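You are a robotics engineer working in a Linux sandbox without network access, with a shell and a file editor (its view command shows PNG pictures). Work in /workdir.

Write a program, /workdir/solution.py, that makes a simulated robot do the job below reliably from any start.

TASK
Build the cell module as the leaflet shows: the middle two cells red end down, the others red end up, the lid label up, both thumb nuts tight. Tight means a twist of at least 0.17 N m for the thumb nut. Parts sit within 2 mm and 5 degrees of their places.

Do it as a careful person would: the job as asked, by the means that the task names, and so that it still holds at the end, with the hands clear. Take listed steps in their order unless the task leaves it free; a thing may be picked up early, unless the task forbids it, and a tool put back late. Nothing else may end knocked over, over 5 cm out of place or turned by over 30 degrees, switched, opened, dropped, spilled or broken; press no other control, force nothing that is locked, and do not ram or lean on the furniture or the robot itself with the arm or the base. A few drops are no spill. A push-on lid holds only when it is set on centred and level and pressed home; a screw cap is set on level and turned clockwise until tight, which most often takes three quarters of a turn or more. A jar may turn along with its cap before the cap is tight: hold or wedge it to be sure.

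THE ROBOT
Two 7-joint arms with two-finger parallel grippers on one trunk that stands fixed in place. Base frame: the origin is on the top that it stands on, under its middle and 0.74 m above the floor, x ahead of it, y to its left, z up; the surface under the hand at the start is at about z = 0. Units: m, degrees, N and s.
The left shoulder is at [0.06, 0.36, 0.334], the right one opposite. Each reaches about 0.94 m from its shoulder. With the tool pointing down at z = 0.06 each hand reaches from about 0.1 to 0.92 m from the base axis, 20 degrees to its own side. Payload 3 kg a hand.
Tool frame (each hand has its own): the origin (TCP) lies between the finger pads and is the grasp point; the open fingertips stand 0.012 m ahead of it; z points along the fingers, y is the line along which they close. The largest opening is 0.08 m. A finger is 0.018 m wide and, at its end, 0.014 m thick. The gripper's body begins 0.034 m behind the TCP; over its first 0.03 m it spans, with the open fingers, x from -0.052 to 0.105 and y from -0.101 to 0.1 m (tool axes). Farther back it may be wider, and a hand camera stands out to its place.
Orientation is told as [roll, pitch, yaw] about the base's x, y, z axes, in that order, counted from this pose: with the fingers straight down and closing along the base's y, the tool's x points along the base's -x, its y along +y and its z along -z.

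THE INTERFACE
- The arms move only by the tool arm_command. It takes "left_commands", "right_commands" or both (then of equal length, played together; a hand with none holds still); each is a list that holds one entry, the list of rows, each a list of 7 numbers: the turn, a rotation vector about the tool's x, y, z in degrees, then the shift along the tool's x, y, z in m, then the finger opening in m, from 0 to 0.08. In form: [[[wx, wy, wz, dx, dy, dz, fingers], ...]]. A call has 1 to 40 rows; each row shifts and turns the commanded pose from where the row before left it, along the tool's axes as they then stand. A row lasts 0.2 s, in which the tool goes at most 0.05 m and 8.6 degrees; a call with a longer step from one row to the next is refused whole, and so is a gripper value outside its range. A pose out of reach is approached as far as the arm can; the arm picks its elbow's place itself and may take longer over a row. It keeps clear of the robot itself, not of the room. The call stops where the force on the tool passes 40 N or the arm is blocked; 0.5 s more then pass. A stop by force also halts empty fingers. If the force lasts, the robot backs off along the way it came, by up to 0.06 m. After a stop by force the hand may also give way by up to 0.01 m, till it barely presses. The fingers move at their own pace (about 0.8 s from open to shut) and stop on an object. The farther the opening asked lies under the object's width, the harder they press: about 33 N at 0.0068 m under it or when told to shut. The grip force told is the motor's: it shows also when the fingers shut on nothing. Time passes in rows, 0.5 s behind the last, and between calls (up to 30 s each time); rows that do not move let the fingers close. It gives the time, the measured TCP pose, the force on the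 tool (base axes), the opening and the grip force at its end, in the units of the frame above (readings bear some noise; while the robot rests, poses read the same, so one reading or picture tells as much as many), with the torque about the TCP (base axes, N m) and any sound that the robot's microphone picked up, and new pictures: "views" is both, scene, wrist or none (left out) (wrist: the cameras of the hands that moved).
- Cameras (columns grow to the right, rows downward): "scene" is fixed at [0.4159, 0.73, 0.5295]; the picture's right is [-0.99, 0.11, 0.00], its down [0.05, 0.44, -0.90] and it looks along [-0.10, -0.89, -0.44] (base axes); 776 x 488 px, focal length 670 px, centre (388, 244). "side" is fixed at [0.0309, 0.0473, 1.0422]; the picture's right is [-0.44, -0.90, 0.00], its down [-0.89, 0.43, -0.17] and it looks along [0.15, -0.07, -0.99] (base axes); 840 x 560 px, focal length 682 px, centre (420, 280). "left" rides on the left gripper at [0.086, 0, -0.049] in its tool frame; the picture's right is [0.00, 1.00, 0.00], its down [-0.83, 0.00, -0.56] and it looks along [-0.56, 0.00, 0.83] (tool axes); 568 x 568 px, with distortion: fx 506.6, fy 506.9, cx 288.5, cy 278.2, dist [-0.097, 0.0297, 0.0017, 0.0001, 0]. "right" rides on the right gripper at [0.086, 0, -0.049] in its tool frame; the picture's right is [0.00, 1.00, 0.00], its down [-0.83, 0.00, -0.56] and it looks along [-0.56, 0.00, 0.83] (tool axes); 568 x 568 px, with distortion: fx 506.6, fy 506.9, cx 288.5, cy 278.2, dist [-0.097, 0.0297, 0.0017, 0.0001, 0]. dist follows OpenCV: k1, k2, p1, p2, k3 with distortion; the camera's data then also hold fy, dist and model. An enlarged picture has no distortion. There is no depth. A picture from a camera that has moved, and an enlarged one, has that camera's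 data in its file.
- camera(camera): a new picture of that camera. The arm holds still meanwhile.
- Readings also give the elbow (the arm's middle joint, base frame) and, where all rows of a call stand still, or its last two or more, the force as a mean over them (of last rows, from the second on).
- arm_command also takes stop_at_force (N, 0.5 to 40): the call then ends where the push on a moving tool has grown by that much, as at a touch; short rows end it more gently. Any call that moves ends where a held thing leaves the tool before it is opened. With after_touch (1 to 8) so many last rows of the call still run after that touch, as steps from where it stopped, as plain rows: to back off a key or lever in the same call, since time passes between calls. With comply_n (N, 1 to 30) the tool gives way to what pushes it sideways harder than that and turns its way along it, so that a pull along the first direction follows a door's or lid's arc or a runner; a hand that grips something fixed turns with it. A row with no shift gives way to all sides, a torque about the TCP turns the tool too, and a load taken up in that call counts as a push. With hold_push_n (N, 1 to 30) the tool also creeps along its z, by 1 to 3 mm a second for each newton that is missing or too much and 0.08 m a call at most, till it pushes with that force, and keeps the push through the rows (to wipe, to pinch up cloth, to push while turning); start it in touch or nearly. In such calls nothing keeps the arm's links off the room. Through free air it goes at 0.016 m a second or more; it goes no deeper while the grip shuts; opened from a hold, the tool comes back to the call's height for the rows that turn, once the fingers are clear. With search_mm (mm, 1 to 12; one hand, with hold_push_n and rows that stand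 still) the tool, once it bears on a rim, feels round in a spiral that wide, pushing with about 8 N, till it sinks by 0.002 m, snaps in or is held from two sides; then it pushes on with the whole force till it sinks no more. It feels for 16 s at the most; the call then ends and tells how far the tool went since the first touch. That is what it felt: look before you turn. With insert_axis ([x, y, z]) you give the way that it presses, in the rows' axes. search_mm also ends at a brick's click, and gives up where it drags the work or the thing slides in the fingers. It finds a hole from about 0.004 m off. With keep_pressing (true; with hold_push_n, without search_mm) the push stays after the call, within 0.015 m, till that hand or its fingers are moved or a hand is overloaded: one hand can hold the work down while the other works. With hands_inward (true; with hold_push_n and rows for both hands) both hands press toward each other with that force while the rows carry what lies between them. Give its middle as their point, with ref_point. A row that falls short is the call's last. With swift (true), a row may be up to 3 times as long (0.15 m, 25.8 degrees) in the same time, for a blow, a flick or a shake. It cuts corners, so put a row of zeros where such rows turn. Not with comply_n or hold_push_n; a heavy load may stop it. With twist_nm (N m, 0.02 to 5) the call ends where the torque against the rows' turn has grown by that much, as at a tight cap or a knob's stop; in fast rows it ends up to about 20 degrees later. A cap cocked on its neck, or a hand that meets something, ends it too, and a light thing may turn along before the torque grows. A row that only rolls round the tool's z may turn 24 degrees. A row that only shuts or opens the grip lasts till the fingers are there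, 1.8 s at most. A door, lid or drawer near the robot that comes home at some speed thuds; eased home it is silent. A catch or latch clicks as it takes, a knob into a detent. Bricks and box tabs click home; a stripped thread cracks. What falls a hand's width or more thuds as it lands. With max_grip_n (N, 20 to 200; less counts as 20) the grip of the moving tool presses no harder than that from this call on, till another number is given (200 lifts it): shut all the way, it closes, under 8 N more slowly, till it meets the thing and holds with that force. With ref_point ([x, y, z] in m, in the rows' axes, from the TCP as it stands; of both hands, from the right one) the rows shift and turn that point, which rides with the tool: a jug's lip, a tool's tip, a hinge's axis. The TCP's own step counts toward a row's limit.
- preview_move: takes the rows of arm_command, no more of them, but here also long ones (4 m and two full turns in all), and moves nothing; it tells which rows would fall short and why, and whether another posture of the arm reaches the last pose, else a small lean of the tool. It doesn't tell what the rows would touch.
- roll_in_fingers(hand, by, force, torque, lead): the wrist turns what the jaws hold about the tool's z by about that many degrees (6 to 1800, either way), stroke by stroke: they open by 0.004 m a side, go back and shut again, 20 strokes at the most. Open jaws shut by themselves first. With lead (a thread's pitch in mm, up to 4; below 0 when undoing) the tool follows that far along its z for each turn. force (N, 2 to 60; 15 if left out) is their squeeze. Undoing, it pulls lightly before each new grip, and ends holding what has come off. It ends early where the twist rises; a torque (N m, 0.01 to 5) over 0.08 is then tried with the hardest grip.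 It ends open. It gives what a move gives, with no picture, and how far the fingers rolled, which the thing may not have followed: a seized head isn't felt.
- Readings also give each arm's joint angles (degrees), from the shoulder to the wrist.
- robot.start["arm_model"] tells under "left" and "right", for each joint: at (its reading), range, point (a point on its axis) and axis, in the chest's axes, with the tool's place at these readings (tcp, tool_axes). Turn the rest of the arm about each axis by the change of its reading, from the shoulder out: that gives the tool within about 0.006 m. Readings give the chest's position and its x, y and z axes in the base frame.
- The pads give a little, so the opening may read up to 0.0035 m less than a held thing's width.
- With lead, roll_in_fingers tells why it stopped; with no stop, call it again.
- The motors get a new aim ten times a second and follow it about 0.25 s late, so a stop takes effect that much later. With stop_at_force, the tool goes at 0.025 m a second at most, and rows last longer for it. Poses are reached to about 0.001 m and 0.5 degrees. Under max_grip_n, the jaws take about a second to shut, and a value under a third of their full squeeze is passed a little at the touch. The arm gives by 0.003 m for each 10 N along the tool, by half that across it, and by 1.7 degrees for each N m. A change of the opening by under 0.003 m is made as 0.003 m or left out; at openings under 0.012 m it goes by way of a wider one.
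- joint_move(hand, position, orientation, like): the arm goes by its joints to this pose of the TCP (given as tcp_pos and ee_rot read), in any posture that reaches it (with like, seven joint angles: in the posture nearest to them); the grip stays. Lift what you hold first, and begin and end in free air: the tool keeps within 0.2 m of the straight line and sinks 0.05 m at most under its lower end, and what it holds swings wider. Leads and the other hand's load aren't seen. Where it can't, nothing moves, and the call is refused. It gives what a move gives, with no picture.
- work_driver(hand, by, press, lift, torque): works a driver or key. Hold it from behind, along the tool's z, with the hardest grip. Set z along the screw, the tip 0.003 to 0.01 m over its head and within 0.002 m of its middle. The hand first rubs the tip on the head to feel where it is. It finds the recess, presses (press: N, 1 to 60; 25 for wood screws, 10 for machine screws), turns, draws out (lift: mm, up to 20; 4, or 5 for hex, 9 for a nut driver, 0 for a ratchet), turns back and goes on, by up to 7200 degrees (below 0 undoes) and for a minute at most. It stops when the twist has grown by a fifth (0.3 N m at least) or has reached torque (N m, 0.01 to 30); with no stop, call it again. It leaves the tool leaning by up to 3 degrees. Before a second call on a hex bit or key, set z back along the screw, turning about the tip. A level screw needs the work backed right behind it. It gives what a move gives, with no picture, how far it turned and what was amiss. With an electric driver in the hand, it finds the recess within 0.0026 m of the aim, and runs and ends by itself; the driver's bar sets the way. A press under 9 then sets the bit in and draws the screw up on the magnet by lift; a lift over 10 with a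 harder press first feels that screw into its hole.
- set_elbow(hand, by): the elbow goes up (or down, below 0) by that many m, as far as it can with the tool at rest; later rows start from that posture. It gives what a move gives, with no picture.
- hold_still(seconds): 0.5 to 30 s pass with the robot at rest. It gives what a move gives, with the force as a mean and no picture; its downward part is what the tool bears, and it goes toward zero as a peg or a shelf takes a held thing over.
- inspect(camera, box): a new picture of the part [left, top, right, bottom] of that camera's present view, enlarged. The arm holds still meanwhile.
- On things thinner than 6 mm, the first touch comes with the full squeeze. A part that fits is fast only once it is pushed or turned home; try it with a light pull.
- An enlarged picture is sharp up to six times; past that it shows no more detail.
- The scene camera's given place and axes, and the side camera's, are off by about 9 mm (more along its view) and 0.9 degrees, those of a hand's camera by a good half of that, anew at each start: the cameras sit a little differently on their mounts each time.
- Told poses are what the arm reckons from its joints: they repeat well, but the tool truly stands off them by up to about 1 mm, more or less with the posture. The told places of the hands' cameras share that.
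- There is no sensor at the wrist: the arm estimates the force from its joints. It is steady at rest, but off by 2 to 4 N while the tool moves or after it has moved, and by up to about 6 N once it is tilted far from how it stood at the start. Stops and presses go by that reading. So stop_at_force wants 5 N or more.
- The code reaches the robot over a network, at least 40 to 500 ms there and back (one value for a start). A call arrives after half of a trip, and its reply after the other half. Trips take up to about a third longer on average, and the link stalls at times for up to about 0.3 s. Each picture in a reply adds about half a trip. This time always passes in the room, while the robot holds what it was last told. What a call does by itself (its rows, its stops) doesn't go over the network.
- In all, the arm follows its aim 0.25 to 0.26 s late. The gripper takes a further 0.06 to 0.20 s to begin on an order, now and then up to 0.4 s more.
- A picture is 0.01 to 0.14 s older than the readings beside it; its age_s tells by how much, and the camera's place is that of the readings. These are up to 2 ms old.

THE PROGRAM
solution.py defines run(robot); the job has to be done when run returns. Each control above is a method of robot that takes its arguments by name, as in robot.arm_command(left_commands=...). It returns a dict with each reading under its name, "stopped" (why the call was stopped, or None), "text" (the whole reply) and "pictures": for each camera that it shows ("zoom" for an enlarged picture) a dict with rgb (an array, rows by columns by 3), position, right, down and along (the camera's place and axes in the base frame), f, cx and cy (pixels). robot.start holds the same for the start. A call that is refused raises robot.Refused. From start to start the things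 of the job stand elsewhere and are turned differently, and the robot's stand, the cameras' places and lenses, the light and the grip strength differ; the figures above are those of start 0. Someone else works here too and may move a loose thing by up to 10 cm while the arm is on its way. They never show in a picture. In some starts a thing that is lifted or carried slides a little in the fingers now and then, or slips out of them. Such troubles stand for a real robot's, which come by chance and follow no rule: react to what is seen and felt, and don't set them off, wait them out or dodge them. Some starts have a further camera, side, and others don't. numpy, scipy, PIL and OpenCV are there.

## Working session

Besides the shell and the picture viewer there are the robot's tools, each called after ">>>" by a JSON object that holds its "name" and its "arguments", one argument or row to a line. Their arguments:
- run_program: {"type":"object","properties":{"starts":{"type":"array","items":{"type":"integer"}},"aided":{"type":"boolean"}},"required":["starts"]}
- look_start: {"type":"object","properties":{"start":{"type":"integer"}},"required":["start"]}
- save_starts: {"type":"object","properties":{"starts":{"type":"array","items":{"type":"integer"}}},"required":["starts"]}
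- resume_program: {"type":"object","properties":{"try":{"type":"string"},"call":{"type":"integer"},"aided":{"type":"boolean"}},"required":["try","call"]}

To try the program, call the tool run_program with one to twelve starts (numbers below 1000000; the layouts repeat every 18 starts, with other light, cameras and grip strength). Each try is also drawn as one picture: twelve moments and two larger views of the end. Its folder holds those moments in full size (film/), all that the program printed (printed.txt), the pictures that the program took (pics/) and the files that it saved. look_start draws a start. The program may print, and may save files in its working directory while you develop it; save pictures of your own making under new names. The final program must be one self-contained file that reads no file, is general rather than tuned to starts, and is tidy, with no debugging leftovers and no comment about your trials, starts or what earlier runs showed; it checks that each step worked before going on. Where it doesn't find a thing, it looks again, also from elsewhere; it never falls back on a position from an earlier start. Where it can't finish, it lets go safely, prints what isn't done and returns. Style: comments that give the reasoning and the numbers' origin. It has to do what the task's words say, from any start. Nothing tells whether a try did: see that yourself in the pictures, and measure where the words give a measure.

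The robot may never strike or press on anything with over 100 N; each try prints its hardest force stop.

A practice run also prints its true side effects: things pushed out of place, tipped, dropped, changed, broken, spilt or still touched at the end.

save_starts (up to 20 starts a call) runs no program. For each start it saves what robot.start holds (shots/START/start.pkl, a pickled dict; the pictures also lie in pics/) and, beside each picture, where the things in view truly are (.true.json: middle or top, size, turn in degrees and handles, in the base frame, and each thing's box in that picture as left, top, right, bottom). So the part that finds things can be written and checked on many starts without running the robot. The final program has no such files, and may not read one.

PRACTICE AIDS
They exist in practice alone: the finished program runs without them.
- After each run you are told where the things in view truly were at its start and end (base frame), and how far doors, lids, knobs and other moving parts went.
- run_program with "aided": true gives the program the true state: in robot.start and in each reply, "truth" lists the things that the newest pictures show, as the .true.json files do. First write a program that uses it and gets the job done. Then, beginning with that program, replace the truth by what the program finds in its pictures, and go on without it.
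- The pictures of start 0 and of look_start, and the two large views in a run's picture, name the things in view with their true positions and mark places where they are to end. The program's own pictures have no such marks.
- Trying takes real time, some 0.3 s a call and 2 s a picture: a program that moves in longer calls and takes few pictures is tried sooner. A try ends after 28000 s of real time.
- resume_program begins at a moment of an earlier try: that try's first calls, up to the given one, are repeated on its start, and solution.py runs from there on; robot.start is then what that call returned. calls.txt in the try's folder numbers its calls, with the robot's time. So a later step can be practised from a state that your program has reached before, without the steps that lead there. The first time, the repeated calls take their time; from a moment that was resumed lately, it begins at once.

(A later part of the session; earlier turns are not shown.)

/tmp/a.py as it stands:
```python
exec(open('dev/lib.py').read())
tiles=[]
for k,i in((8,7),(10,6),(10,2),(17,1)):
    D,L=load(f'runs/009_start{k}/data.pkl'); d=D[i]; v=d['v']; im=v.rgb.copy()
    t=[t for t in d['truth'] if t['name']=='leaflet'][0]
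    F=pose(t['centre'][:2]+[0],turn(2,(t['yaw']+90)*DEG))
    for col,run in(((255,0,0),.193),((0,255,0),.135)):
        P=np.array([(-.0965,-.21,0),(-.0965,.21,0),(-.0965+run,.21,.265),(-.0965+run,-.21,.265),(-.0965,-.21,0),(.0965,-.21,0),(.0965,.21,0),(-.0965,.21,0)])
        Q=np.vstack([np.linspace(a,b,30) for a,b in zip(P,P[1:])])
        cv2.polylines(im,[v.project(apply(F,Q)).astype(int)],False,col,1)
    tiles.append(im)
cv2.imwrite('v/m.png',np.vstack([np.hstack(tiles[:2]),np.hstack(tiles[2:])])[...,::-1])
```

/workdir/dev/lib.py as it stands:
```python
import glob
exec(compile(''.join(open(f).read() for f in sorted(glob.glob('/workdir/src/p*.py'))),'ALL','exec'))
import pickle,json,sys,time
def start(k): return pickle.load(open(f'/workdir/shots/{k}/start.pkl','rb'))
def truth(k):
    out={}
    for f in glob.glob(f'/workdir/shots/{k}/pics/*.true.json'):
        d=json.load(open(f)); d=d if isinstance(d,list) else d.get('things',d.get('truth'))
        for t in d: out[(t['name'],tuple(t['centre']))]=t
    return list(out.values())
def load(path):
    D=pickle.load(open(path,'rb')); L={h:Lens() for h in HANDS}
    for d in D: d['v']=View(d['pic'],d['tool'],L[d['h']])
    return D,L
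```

View /workdir/v/m.png

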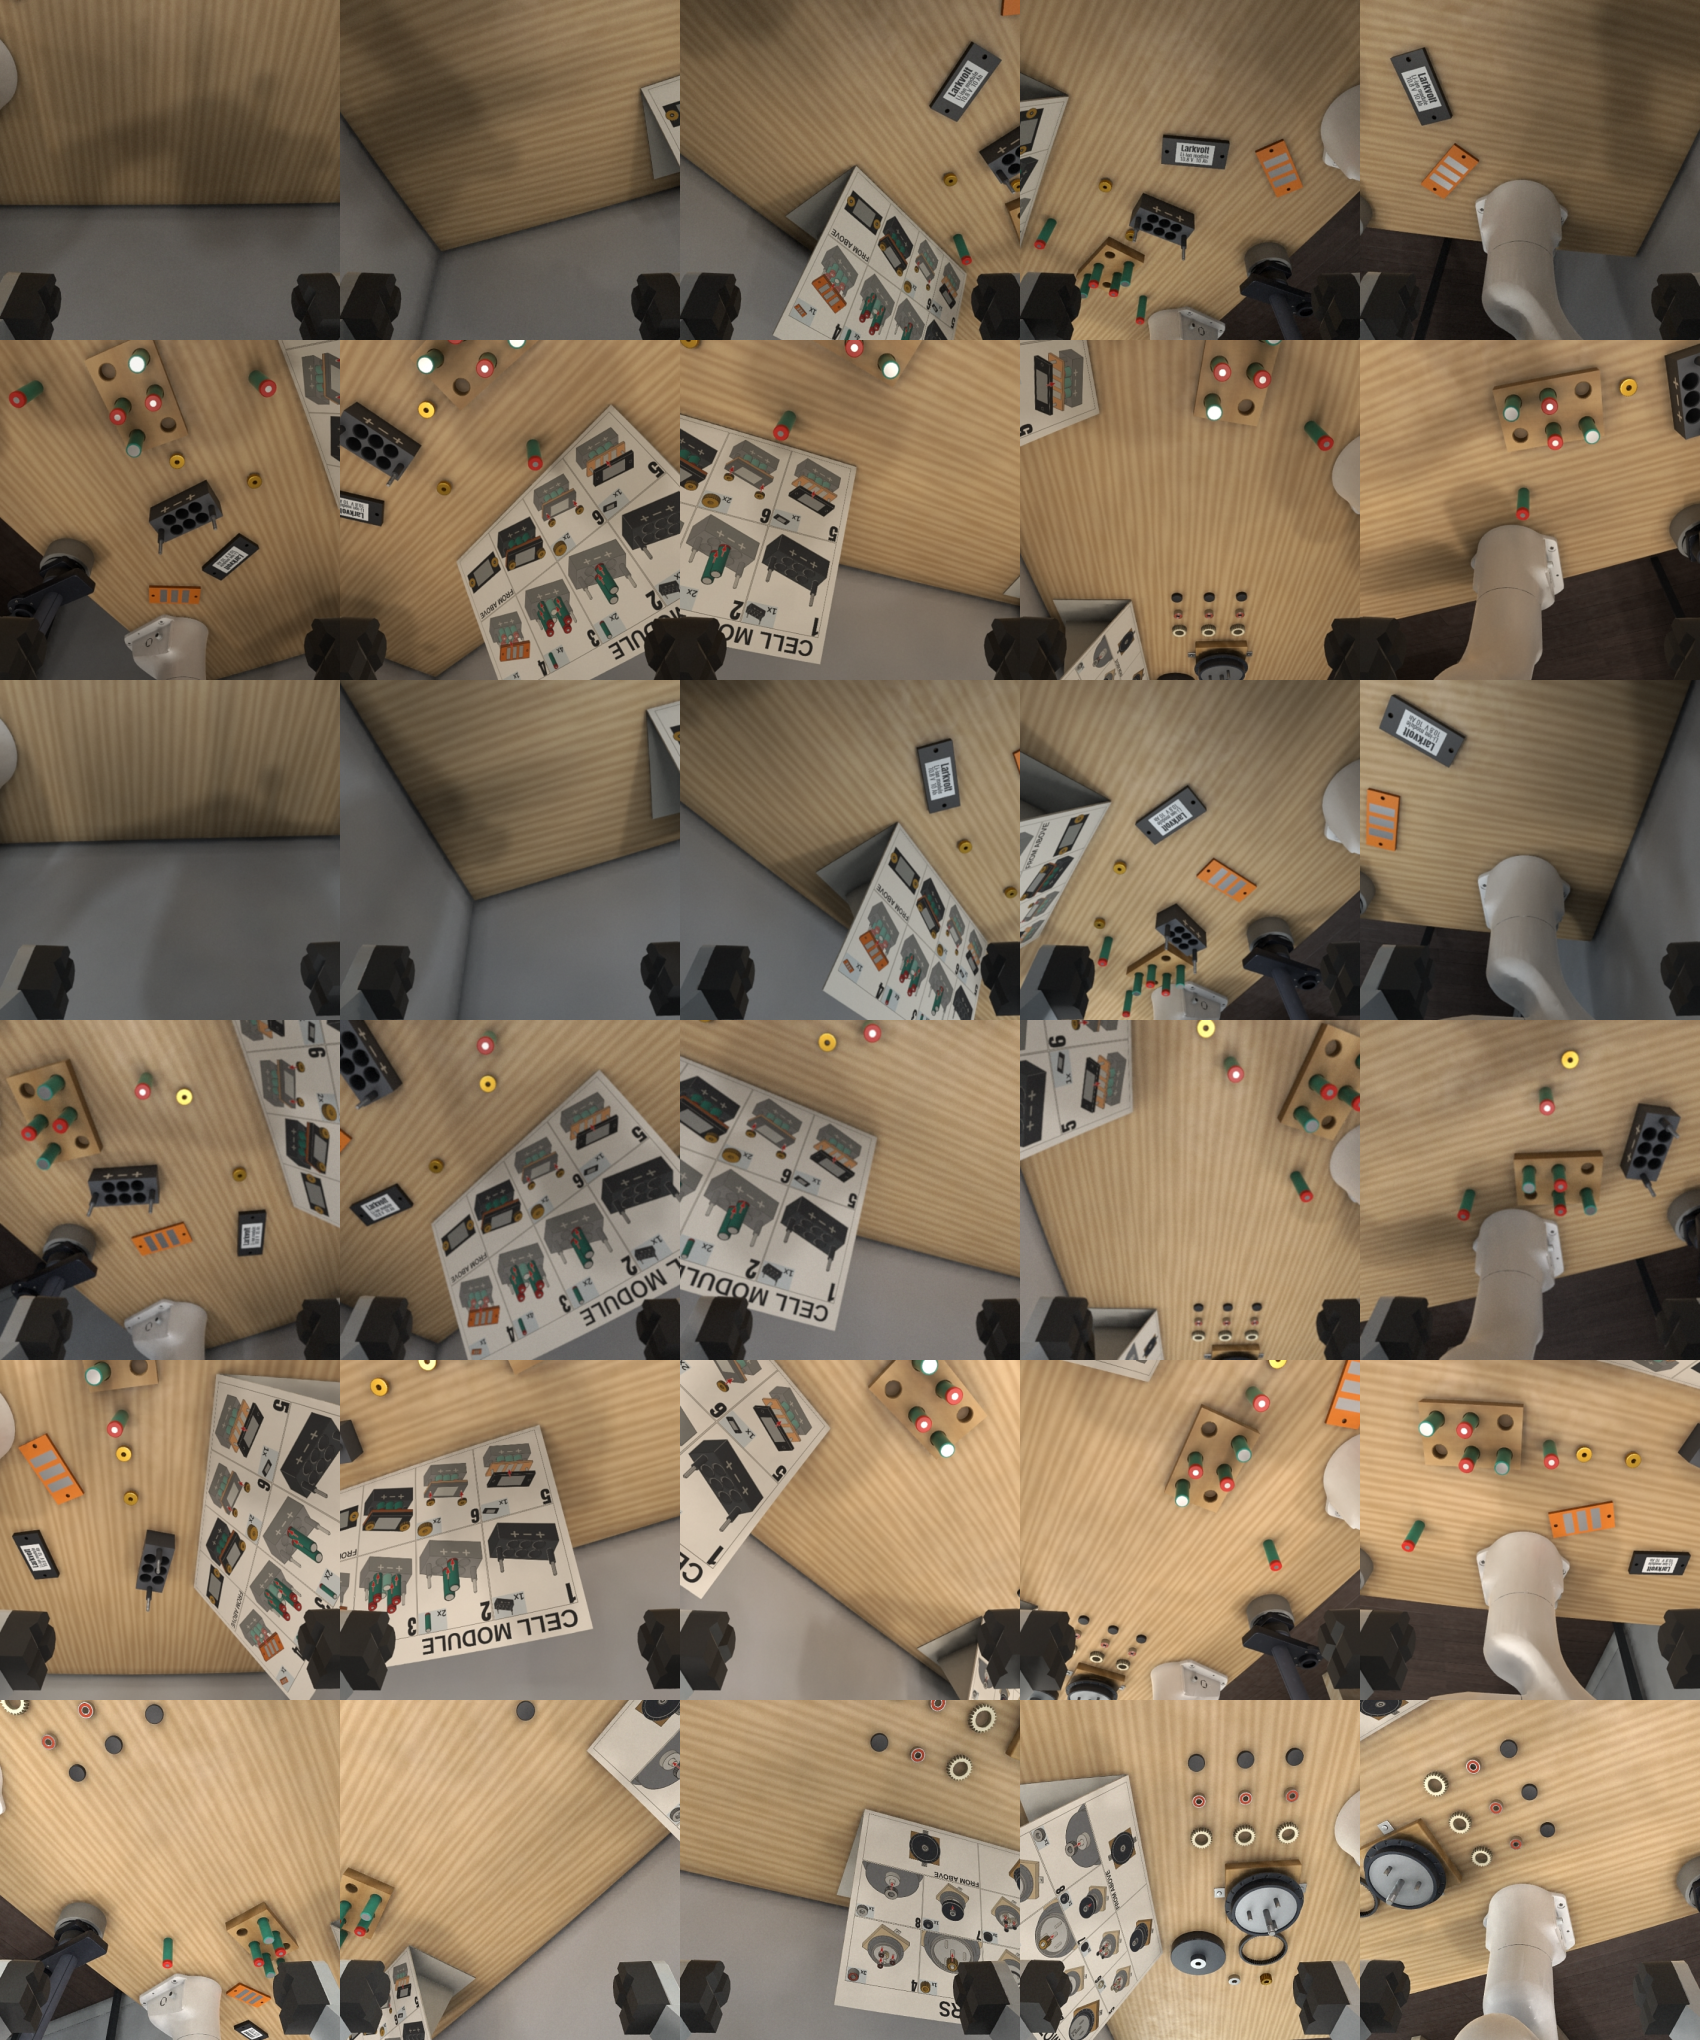

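```bash
cd /workdir && rm -f v/m.png && sed -i "s/t=\[t for t in d\['truth'\] if/t=[t for t in truth(k) if/" /tmp/a.py && python3 /tmp/a.py
```

```text
(no output)
```

View /workdir/v/m.png

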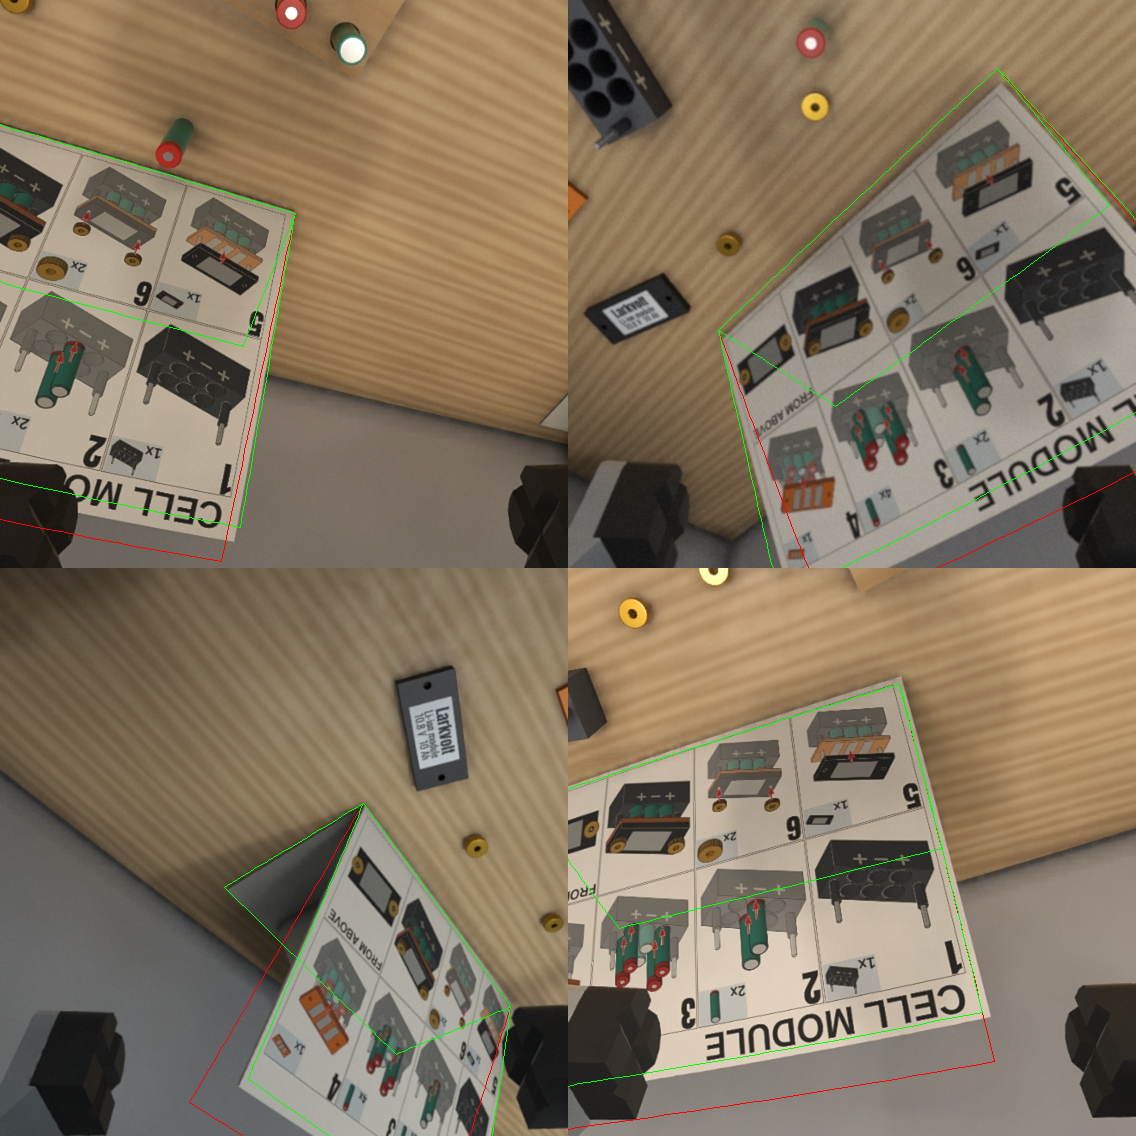

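```bash
cd /workdir && ls -la . src dev runs | head -100 && wc -l src/*.py dev/*.py
```

```text
.:
total 68
drwxr-xr-x 10 agent agent  4096 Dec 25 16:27 .
drwxr-xr-x 22 root  root   4096 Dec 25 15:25 ..
drwxr-xr-x  2 agent agent  4096 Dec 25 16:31 __pycache__
drwxr-xr-x  2 agent agent  4096 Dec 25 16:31 dev
drwxr-xr-x  2 agent agent  4096 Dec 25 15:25 pics
drwxr-xr-x 15 agent agent  4096 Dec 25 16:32 runs
drwxr-xr-x 20 agent agent  4096 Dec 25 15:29 shots
-rw-r--r--  1 agent agent 23999 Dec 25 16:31 solution.py
drwxr-xr-x  2 agent agent  4096 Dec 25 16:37 src
drwxr-xr-x  3 agent agent  4096 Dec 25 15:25 start0
-rw-r--r--  1 agent agent   913 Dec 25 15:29 tools_layout.py
drwxr-xr-x  2 agent agent  4096 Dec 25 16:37 v

dev:
total 76
drwxr-xr-x  2 agent agent 4096 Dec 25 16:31 .
drwxr-xr-x 10 agent agent 4096 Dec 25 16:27 ..
-rw-r--r--  1 agent agent 1588 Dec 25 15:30 base.py
-rw-r--r--  1 agent agent 1782 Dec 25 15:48 base2.py
-rwxr-xr-x  1 agent agent  114 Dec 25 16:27 build.sh
-rw-r--r--  1 agent agent  714 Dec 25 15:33 camvar.py
-rw-r--r--  1 agent agent 5713 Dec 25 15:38 fit0.py
-rw-r--r--  1 agent agent 1446 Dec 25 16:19 kin0.py
-rw-r--r--  1 agent agent  640 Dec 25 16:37 lib.py
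-rw-r--r--  1 agent agent 1648 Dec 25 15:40 meas.pkl
-rw-r--r--  1 agent agent 5015 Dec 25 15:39 meas.py
-rw-r--r--  1 agent agent 1086 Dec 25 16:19 rect.py
-rw-r--r--  1 agent agent 1410 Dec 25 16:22 t_ik.py
-rw-r--r--  1 agent agent 3269 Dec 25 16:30 t_reach.py
-rw-r--r--  1 agent agent 1206 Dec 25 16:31 t_slab.py
-rw-r--r--  1 agent agent 3688 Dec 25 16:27 x_probe.py
-rw-r--r--  1 agent agent 2895 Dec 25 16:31 x_survey.py

runs:
total 60
drwxr-xr-x 15 agent agent 4096 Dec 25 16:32 .
drwxr-xr-x 10 agent agent 4096 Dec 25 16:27 ..
drwxr-xr-x  4 agent agent 4096 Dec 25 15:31 002_start0
drwxr-xr-x  4 agent agent 4096 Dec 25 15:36 003_start3
drwxr-xr-x  4 agent agent 4096 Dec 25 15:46 004_start3
drwxr-xr-x  4 agent agent 4096 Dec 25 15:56 005_start3
drwxr-xr-x  4 agent agent 4096 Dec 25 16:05 006_start3
drwxr-xr-x  4 agent agent 4096 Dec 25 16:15 007_start3
drwxr-xr-x  4 agent agent 4096 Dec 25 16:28 008_start11
drwxr-xr-x  4 agent agent 4096 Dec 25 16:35 009_start0
drwxr-xr-x  4 agent agent 4096 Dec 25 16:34 009_start1
drwxr-xr-x  4 agent agent 4096 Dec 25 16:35 009_start10
drwxr-xr-x  4 agent agent 4096 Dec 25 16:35 009_start17
drwxr-xr-x  4 agent agent 4096 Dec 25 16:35 009_start7
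drwxr-xr-x  4 agent agent 4096 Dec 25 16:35 009_start8

src:
total 40
drwxr-xr-x  2 agent agent  4096 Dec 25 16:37 .
drwxr-xr-x 10 agent agent  4096 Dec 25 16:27 ..
-rw-r--r--  1 agent agent  2406 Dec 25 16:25 p0_head.py
-rw-r--r--  1 agent agent 14146 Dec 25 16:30 p1_arm.py
-rw-r--r--  1 agent agent  2175 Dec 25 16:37 p2_vision.py
-rw-r--r--  1 agent agent  4552 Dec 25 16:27 p3_rig.py
   75 src/p0_head.py
  275 src/p1_arm.py
   46 src/p2_vision.py
   94 src/p3_rig.py
   30 dev/base.py
   38 dev/base2.py
   13 dev/camvar.py
   99 dev/fit0.py
   24 dev/kin0.py
   14 dev/lib.py
   75 dev/meas.py
   19 dev/rect.py
   22 dev/t_ik.py
   49 dev/t_reach.py
   17 dev/t_slab.py
   58 dev/x_probe.py
   47 dev/x_survey.py
  995 total
```

```bash
cd /workdir && cat src/p0_head.py src/p1_arm.py
```

```text
"""Builds the cell module: six cells, the contact plate, the lid and two thumb nuts.

The hand cameras find the parts by colour and fit edge models of them; each camera's mount is
calibrated on the way. A sphere model of the arms picks grasps and paths that keep off the room.
Lengths are in m and angles in radians, unless a name or a comment says otherwise.
"""
import itertools
from dataclasses import dataclass, field, replace

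import cv2
import numpy as np
from scipy.optimize import least_squares
from scipy.spatial.distance import cdist
from scipy.spatial.transform import Rotation

HANDS = ("left", "right")
UP = np.array([0.0, 0.0, 1.0])
DEG = np.pi / 180


# ---------------------------------------------------------------- poses (4 x 4 matrices)

def turn(axis, angle):
    """Rotation matrices about the x, y or z axis (0, 1, 2), for one angle or an array of them."""
    angle = np.asarray(angle, float)
    out = np.zeros(angle.shape + (3, 3))
    i, j = (axis + 1) % 3, (axis + 2) % 3
    out[..., axis, axis] = 1
    out[..., i, i] = out[..., j, j] = np.cos(angle)
    out[..., j, i] = np.sin(angle)
    out[..., i, j] = -np.sin(angle)
    return out


def pose(place=(0, 0, 0), axes=np.eye(3)):
    place, axes = np.asarray(place, float), np.asarray(axes, float)
    out = np.zeros(np.broadcast_shapes(place.shape[:-1], axes.shape[:-2]) + (4, 4))
    out[..., :3, :3], out[..., :3, 3], out[..., 3, 3] = axes, place, 1
    return out


def nudge(six):
    """The pose of a shift (first three numbers) and a rotation vector (last three)."""
    return pose(six[:3], Rotation.from_rotvec(six[3:]).as_matrix())


def apply(frame, points):
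    return points @ np.swapaxes(frame[..., :3, :3], -1, -2) + frame[..., None, :3, 3]


def raised(frame, by):
    return pose(UP * by) @ frame


def unit(v):
    return v / np.maximum(np.linalg.norm(v, axis=-1, keepdims=True), 1e-12)


def apart(a, b):
    """Distance and angle between two poses."""
    return (np.linalg.norm(a[:3, 3] - b[:3, 3]),
            Rotation.from_matrix(a[:3, :3].T @ b[:3, :3]).magnitude())


def heading(frame):
    return np.arctan2(frame[1, 0], frame[0, 0])


inv = np.linalg.inv
FINGERS_DOWN = np.diag([-1.0, 1.0, -1.0])


def tool_pose(place, yaw, lean=0.0):
    """Fingers down, closing level. A lean above 0 lifts the camera's side of the hand."""
    return pose(place, turn(2, yaw) @ turn(1, lean) @ FINGERS_DOWN)


# ---------------------------------------------------------------- the arms' kinematics and shape

# Modified Denavit-Hartenberg rows (a, d, alpha) that reproduce robot.start["arm_model"].
LINKS = [(0, 0.333, 0), (0, 0, -90), (0, 0.316, 90), (0.0825, 0, 90), (-0.0825, 0.384, -90),
         (0, 0, 90), (0.088, 0, 90)]
LINK_STEPS = [pose((a, 0, 0), turn(0, alpha * DEG)) @ pose((0, 0, d)) for a, d, alpha in LINKS]
TOOL_STEP = pose((0, 0, 0.207), turn(2, 135 * DEG))
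# The readings count some joints the other way round and two of them from another zero.
JOINT_SIGNS = {"left": np.array([-1, 1, -1, -1, -1, -1, -1]), "right": np.array([1, 1, 1, -1, 1, -1, 1])}
JOINT_ZEROS = np.array([0, 0, 0, 0, 0, 180, 45])


def beads(a, b, radius, count):
    """A row of spheres (x, y, z, radius) from a to b."""
    return [(*p, radius) for p in np.linspace(a, b, count)]


# Spheres round each link in its own frame, from the shoulder to the tool (which the seventh link
# rides with). The hand's follow the task's figures and the pictures of it.
LINK_SPHERES = [np.array(s, float) for s in (
    [(0, 0, -0.19, 0.062), (0, 0, -0.13, 0.062), (0, -0.04, -0.07, 0.06), (0, -0.07, 0, 0.06)],
    [(0, 0, 0.07, 0.06), (0, 0, 0, 0.06), (0, -0.07, 0.035, 0.06), (0, -0.13, 0, 0.06), (0, -0.18, 0, 0.06)],
    [(0, 0, -0.09, 0.06), (0.035, 0.03, -0.045, 0.06), (0.0825, 0.055, 0, 0.06)],
    [(0, 0, 0, 0.06), (0, 0, 0.055, 0.06), (-0.045, 0.04, 0.03, 0.06), (-0.0825, 0.1, 0, 0.06)],
    [(0, 0, -0.22, 0.06), (0, 0.035, -0.18, 0.055), (0, 0.07, -0.13, 0.043), (0, 0.085, -0.07, 0.043),
     (0, 0.08, 0, 0.055), (0, 0.03, 0, 0.052)],
    [(0, 0, 0.005, 0.052), (0.045, 0.005, 0, 0.052), (0.088, 0.04, 0, 0.048), (0.088, -0.015, 0, 0.05)])]
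HAND_SPHERES = np.array(
    [(0, 0, -0.135, 0.05), (-0.012, -0.07, -0.122, 0.028), (0.012, -0.07, -0.122, 0.028)]
    + beads((0, -0.084, -0.054), (0, 0.084, -0.054), 0.022, 9)
    + beads((0, -0.08, -0.08), (0, 0.08, -0.08), 0.027, 7)
    + beads((0, -0.075, -0.1), (0, 0.075, -0.1), 0.03, 5)
    + beads((-0.036, -0.025, -0.058), (-0.036, 0.025, -0.058), 0.02, 3)
    + beads((0.035, 0, -0.083), (0.07, 0, -0.064), 0.011, 3) + [(0.086, 0, -0.053, 0.022)])


def finger_spheres(opening):
    """Fingers 18 mm wide and 14 mm thick whose tips stand 12 mm ahead of the TCP."""
    out = []
    for side in (-1, 1):
        y = side * (opening / 2 + 0.007)
        for x in (-0.003, 0.003):
            out += beads((x, y, 0.005), (x, y, -0.006), 0.007, 2)
        out += beads((0, y + side * 0.006, -0.016), (0, y + side * 0.009, -0.03), 0.011, 2)
    return np.array(out)


class Arm:
    """Joint angles are kept in the links' own counting, in radians, one posture to a row."""

    def __init__(self, hand, start):
        model = start["arm_model"][hand]
        self.signs = JOINT_SIGNS[hand]
        self.shoulder = np.add(start["chest position"], model["point"][0])
        self.foot = self.shoulder - UP * LINKS[0][1]
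        # The left arm is the right one's mirror image; these axes are the links' sideways ones.
        self.mirror = np.ones((7, 3))
        if hand == "left":
            self.mirror[np.arange(7), [1, 2, 1, 2, 1, 2, 1]] = -1
        self.low, self.high = np.sort(self.joints(np.transpose(model["range"])), axis=0)

    def joints(self, reading):
        return (self.signs * np.asarray(reading) + JOINT_ZEROS) * DEG

    def reading(self, q):
        return (q / DEG - JOINT_ZEROS) * self.signs

    def frames(self, q):
        """The poses of the first six links and of the tool."""
        out, frame = [], pose(self.foot)
        for step, angle in zip(LINK_STEPS, np.moveaxis(q, -1, 0)):
            frame = frame @ step @ pose(axes=turn(2, angle))
            out.append(frame)
        return out[:6] + [frame @ TOOL_STEP]

    def spheres(self, q, at_tool):
        """Centres for each posture, radii, and the link that each sphere belongs to."""
        shapes = [shape * (*mirror, 1) for shape, mirror in zip(LINK_SPHERES + [HAND_SPHERES], self.mirror)]
        shapes[6] = np.vstack([shapes[6], at_tool])
        centres = [apply(frame, shape[:, :3]) for frame, shape in zip(self.frames(q), shapes)]
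        return (np.concatenate(centres, -2), np.concatenate([shape[:, 3] for shape in shapes]),
                np.repeat(np.arange(7), [len(shape) for shape in shapes]))

    def solve(self, tools, last):
        """All postures for tool poses and angles of the last joint: shape (..., 4, 7), NaN if none.

        With the last joint given, the wrist's centre is known. Its distance from the shoulder sets
        the elbow, the shoulder's direction sets joints 5 and 6, and what is left are Euler angles.
        """
        sixth = tools @ inv(TOOL_STEP) @ pose(axes=turn(2, -last)) @ inv(LINK_STEPS[6])
        axes = sixth[..., :3, :3]
        seen = np.einsum("...ji,...j->...i", axes, self.shoulder - sixth[..., :3, 3])
        side, upper, fore = LINKS[3][0], LINKS[2][1], LINKS[4][1]
        a, b = np.hypot(side, upper), np.hypot(side, fore)
        out = []
        with np.errstate(invalid="ignore"):
            inner = np.arccos((a * a + b * b - (seen ** 2).sum(-1)) / (2 * a * b))
            q4 = inner + np.arctan2(upper, side) + np.arctan2(fore, side) - 2 * np.pi
            across = side - side * np.cos(q4) - upper * np.sin(q4)
            along = side * np.sin(q4) - upper * np.cos(q4) - fore
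            bend = np.arcsin(seen[..., 2] / across)
        for q5 in (bend, np.pi - bend):
            q6 = np.arctan2(along, across * np.cos(q5)) - np.arctan2(seen[..., 1], seen[..., 0])
            third = axes
            for i, angle in ((5, q6), (4, q5), (3, q4)):
                third = third @ turn(2, -angle) @ LINK_STEPS[i][:3, :3].T
            for sign in (1, -1):
                out.append(np.stack([np.arctan2(sign * third[..., 1, 2], sign * third[..., 0, 2]),
                                     sign * np.arccos(np.clip(third[..., 2, 2], -1, 1)),
                                     np.arctan2(sign * third[..., 2, 1], -sign * third[..., 2, 0]),
                                     q4, q5, q6, last + 0 * q4], -1))
        middle = (self.low + self.high) / 2
        return (np.stack(out, -2) - middle + np.pi) % (2 * np.pi) - np.pi + middle

    def slack(self, q):
        """The angle to the nearest joint limit."""
        return np.nan_to_num(np.minimum(q - self.low, self.high - q).min(-1), nan=-1)

    def follow(self, q, tool):
        """The postures that the least joint motion leads to from q, for a tool pose close by."""
        for _ in range(3):
            frames = np.stack(self.frames(q), 1)
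            axes, now = frames[..., :3, 2], frames[:, -1]
            levers = now[:, None, :3, 3] - frames[..., :3, 3]
            slopes = np.concatenate([np.cross(axes, levers), axes], -1)
            twist = Rotation.from_matrix(tool[:3, :3] @ np.swapaxes(now[:, :3, :3], 1, 2)).as_rotvec()
            miss = np.hstack([tool[:3, 3] - now[:, :3, 3], twist])
            normal = np.swapaxes(slopes, 1, 2) @ slopes + 1e-5 * np.eye(6)
            q = q + (slopes @ np.linalg.solve(normal, miss[..., None]))[..., 0]
        return q


# ---------------------------------------------------------------- the room, and ways through it

@dataclass
class Solid:
    """A box with rounded-on padding; with no size along some axes it is a rod or a ball."""
    frame: np.ndarray
    half: np.ndarray
    pad: float = 0.0

    def __post_init__(self):
        self.into = inv(self.frame)

    def distance(self, points):
        out = np.abs(points @ self.into[:3, :3].T + self.into[:3, 3]) - self.half
        return np.sqrt((np.maximum(out, 0) ** 2).sum(-1)) - self.pad


def box(low, high, pad=0.0, frame=np.eye(4)):
    return Solid(frame @ pose(np.add(low, high) / 2), np.subtract(high, low) / 2, pad)


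def table(height=0.0):
    return box((-3, -3, -1), (3, 3, height))


def least_gap(solids, centres, radii):
    flat = centres.reshape(-1, 3)
    nearest = np.full(len(flat), 1.0)
    for solid in solids:
        nearest = np.minimum(nearest, solid.distance(flat))
    return (nearest.reshape(centres.shape[:-1]) - radii).min(-1)


# The trunk, measured in the pictures: its round foot, the bracket on it, the mast and the head.
TRUNK = [box((-0.02, -0.02, 0), (0.02, 0.02, 0.03), 0.025),
         box((-0.095, -0.03, 0.06), (0.075, 0.03, 0.095)),
         box((0, 0, 0), (0, 0, 0.8), 0.02, pose((0, 0, 0.09), turn(1, -12.3 * DEG))),
         box((-0.22, -0.09, 0.84), (-0.07, 0.09, 1.0))]
CLUTTER = 0.115      # all loose things lie lower: the posts, the tallest, reach 0.1025
# Kept free round the links and round the hand's body. Toward the robot itself less will do, since
# the arm's own control keeps clear of that; this is about where it halts.
ARM_PAD, HAND_PAD, SELF_PAD = 0.02, 0.003, 0.008
JOINT_SLACK = 3 * DEG


class Planner:
    """Finds postures and joint paths for one arm while the other one stands still."""

    def __init__(self, arm, other, other_q, furniture):
        self.arm, self.furniture = arm, furniture
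        self.other = other.spheres(other_q, finger_spheres(0.08))[:2]
        self.body = TRUNK + [box((-0.125, -0.04, 0), (0.03, 0.04, 0.085), 0.045, pose(a.foot)) for a in (arm, other)]

    def room_gap(self, centres, radii, pads, solids):
        to_other = (cdist(centres.reshape(-1, 3), self.other[0]) - self.other[1]).min(1).reshape(centres.shape[:-1])
        to_robot = np.minimum((to_other - radii).min(-1), least_gap(self.body, centres, radii))
        return np.minimum(to_robot - SELF_PAD, least_gap(self.furniture + solids, centres, radii + pads))

    def hand_gap(self, tools, at_tool, solids):
        """Room left round the hand alone, which needs no posture to be known."""
        shape = np.vstack([HAND_SPHERES * (*self.arm.mirror[6], 1), at_tool])
        pads = HAND_PAD * (np.arange(len(shape)) < len(HAND_SPHERES))
        return self.room_gap(apply(tools, shape[:, :3]), shape[:, 3], pads, solids)

    def gap(self, q, at_tool, solids):
        """Room left round the links and the hand, for each posture; below 0 means too close."""
        centres, radii, link = self.arm.spheres(q, at_tool)
        pads = np.where(link < 6, ARM_PAD, HAND_PAD)
        pads[len(pads) - len(at_tool):] = 0
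        moving = link >= 2
        # Links that are three joints apart can meet, and so can the hand and the forearm's thick end.
        thick = np.isin(np.arange(len(link)), np.flatnonzero(link == 4)[:3])
        i, j = np.nonzero((link[:, None] - link >= 3) | (link == 6)[:, None] & thick)
        to_self = np.linalg.norm(centres[:, i] - centres[:, j], axis=-1) - radii[i] - radii[j] - SELF_PAD
        return np.minimum(to_self.min(1), self.room_gap(centres[:, moving], radii[moving], pads[moving], solids))

    def posture(self, tools, at_tool, solids, near):
        """Cost and posture at the first pose from which the tool can go on through the others.

        The first pose is where a journey ends, so it has to clear all clutter. None if there is none.
        """
        arm = self.arm
        q = arm.solve(tools[0], np.arange(arm.low[6], arm.high[6], 3 * DEG)).reshape(-1, 7)
        q = q[arm.slack(q) > JOINT_SLACK]
        if not len(q):
            return None
        chain = [q]
        for tool in tools[1:]:
            chain.append(arm.follow(chain[-1], tool))
        chain = np.stack(chain, 1)
        slack = arm.slack(chain).min(1)
        # The arm is at ease with the elbow over the line from shoulder to wrist, far from its limits.
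        cost = (0.5 * (np.abs(q[:, 2]) + np.abs(q[:, 4])) + 0.15 * np.abs(q - near).sum(1)
                + np.maximum(0, 1 - slack / (25 * DEG)) * 1.5 + np.abs(np.diff(chain, axis=1)).max((1, 2), initial=0))
        reached = np.abs(arm.frames(chain[:, -1])[-1] - tools[-1]).max((1, 2)) < 1e-3
        order = [i for i in np.argsort(cost) if slack[i] > JOINT_SLACK and reached[i]]
        for batch in (order[:6], order[6::2]):
            if batch:
                gap = self.gap(chain[batch].reshape(-1, 7), at_tool, solids).reshape(len(batch), -1).min(1)
                aloft = self.gap(q[batch], at_tool, [table(CLUTTER)])
                total = np.where(np.minimum(gap, aloft) >= 0, cost[batch], np.inf)
                if np.isfinite(total.min()):
                    return total.min(), q[batch[total.argmin()]]
        return None

    def route(self, start, goal, at_tool, floor):
        """Postures from start to goal that are joined by free straight joint moves, or None.

        Two random trees grow toward each other; corners that can be cut are dropped afterwards.
        """
        solids = [table(floor)]
        least = min(0, self.gap(np.array([start, goal]), at_tool, solids).min()) - 0.003

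        def free_part(a, b):
            steps = np.linspace(a, b, int(np.abs(b - a).max() / (3 * DEG)) + 2)
            blocked = np.flatnonzero(self.gap(steps, at_tool, solids) < least)
            return (b, True) if not len(blocked) else (steps[max(0, blocked[0] - 3)], False)

        def grow(tree, toward):
            branch = min(tree, key=lambda b: np.abs(b[-1] - toward).sum())
            end, arrived = free_part(branch[-1], toward)
            tree.append(branch + [end])
            return tree[-1], arrived

        if free_part(start, goal)[1]:
            return [start, goal]
        rng, trees, found = np.random.default_rng(0), ([[start]], [[goal]]), []
        for i in range(600):
            spread = rng.normal(0, 0.25 + i / 400, 7)
            sample = np.clip(start + rng.random() * (goal - start) + spread,
                             self.arm.low + JOINT_SLACK, self.arm.high - JOINT_SLACK)
            one = grow(trees[i % 2], sample)[0]
            two, arrived = grow(trees[1 - i % 2], one[-1])
            if arrived:
                found = one + two[-2::-1] if i % 2 == 0 else two + one[-2::-1]
                break
        path = found[:1]
        while len(found) > 1:
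            found = found[next(k for k in range(len(found) - 1, 0, -1) if k == 1 or free_part(found[0], found[k])[1]):]
            path.append(found[0])
        return path or None
```

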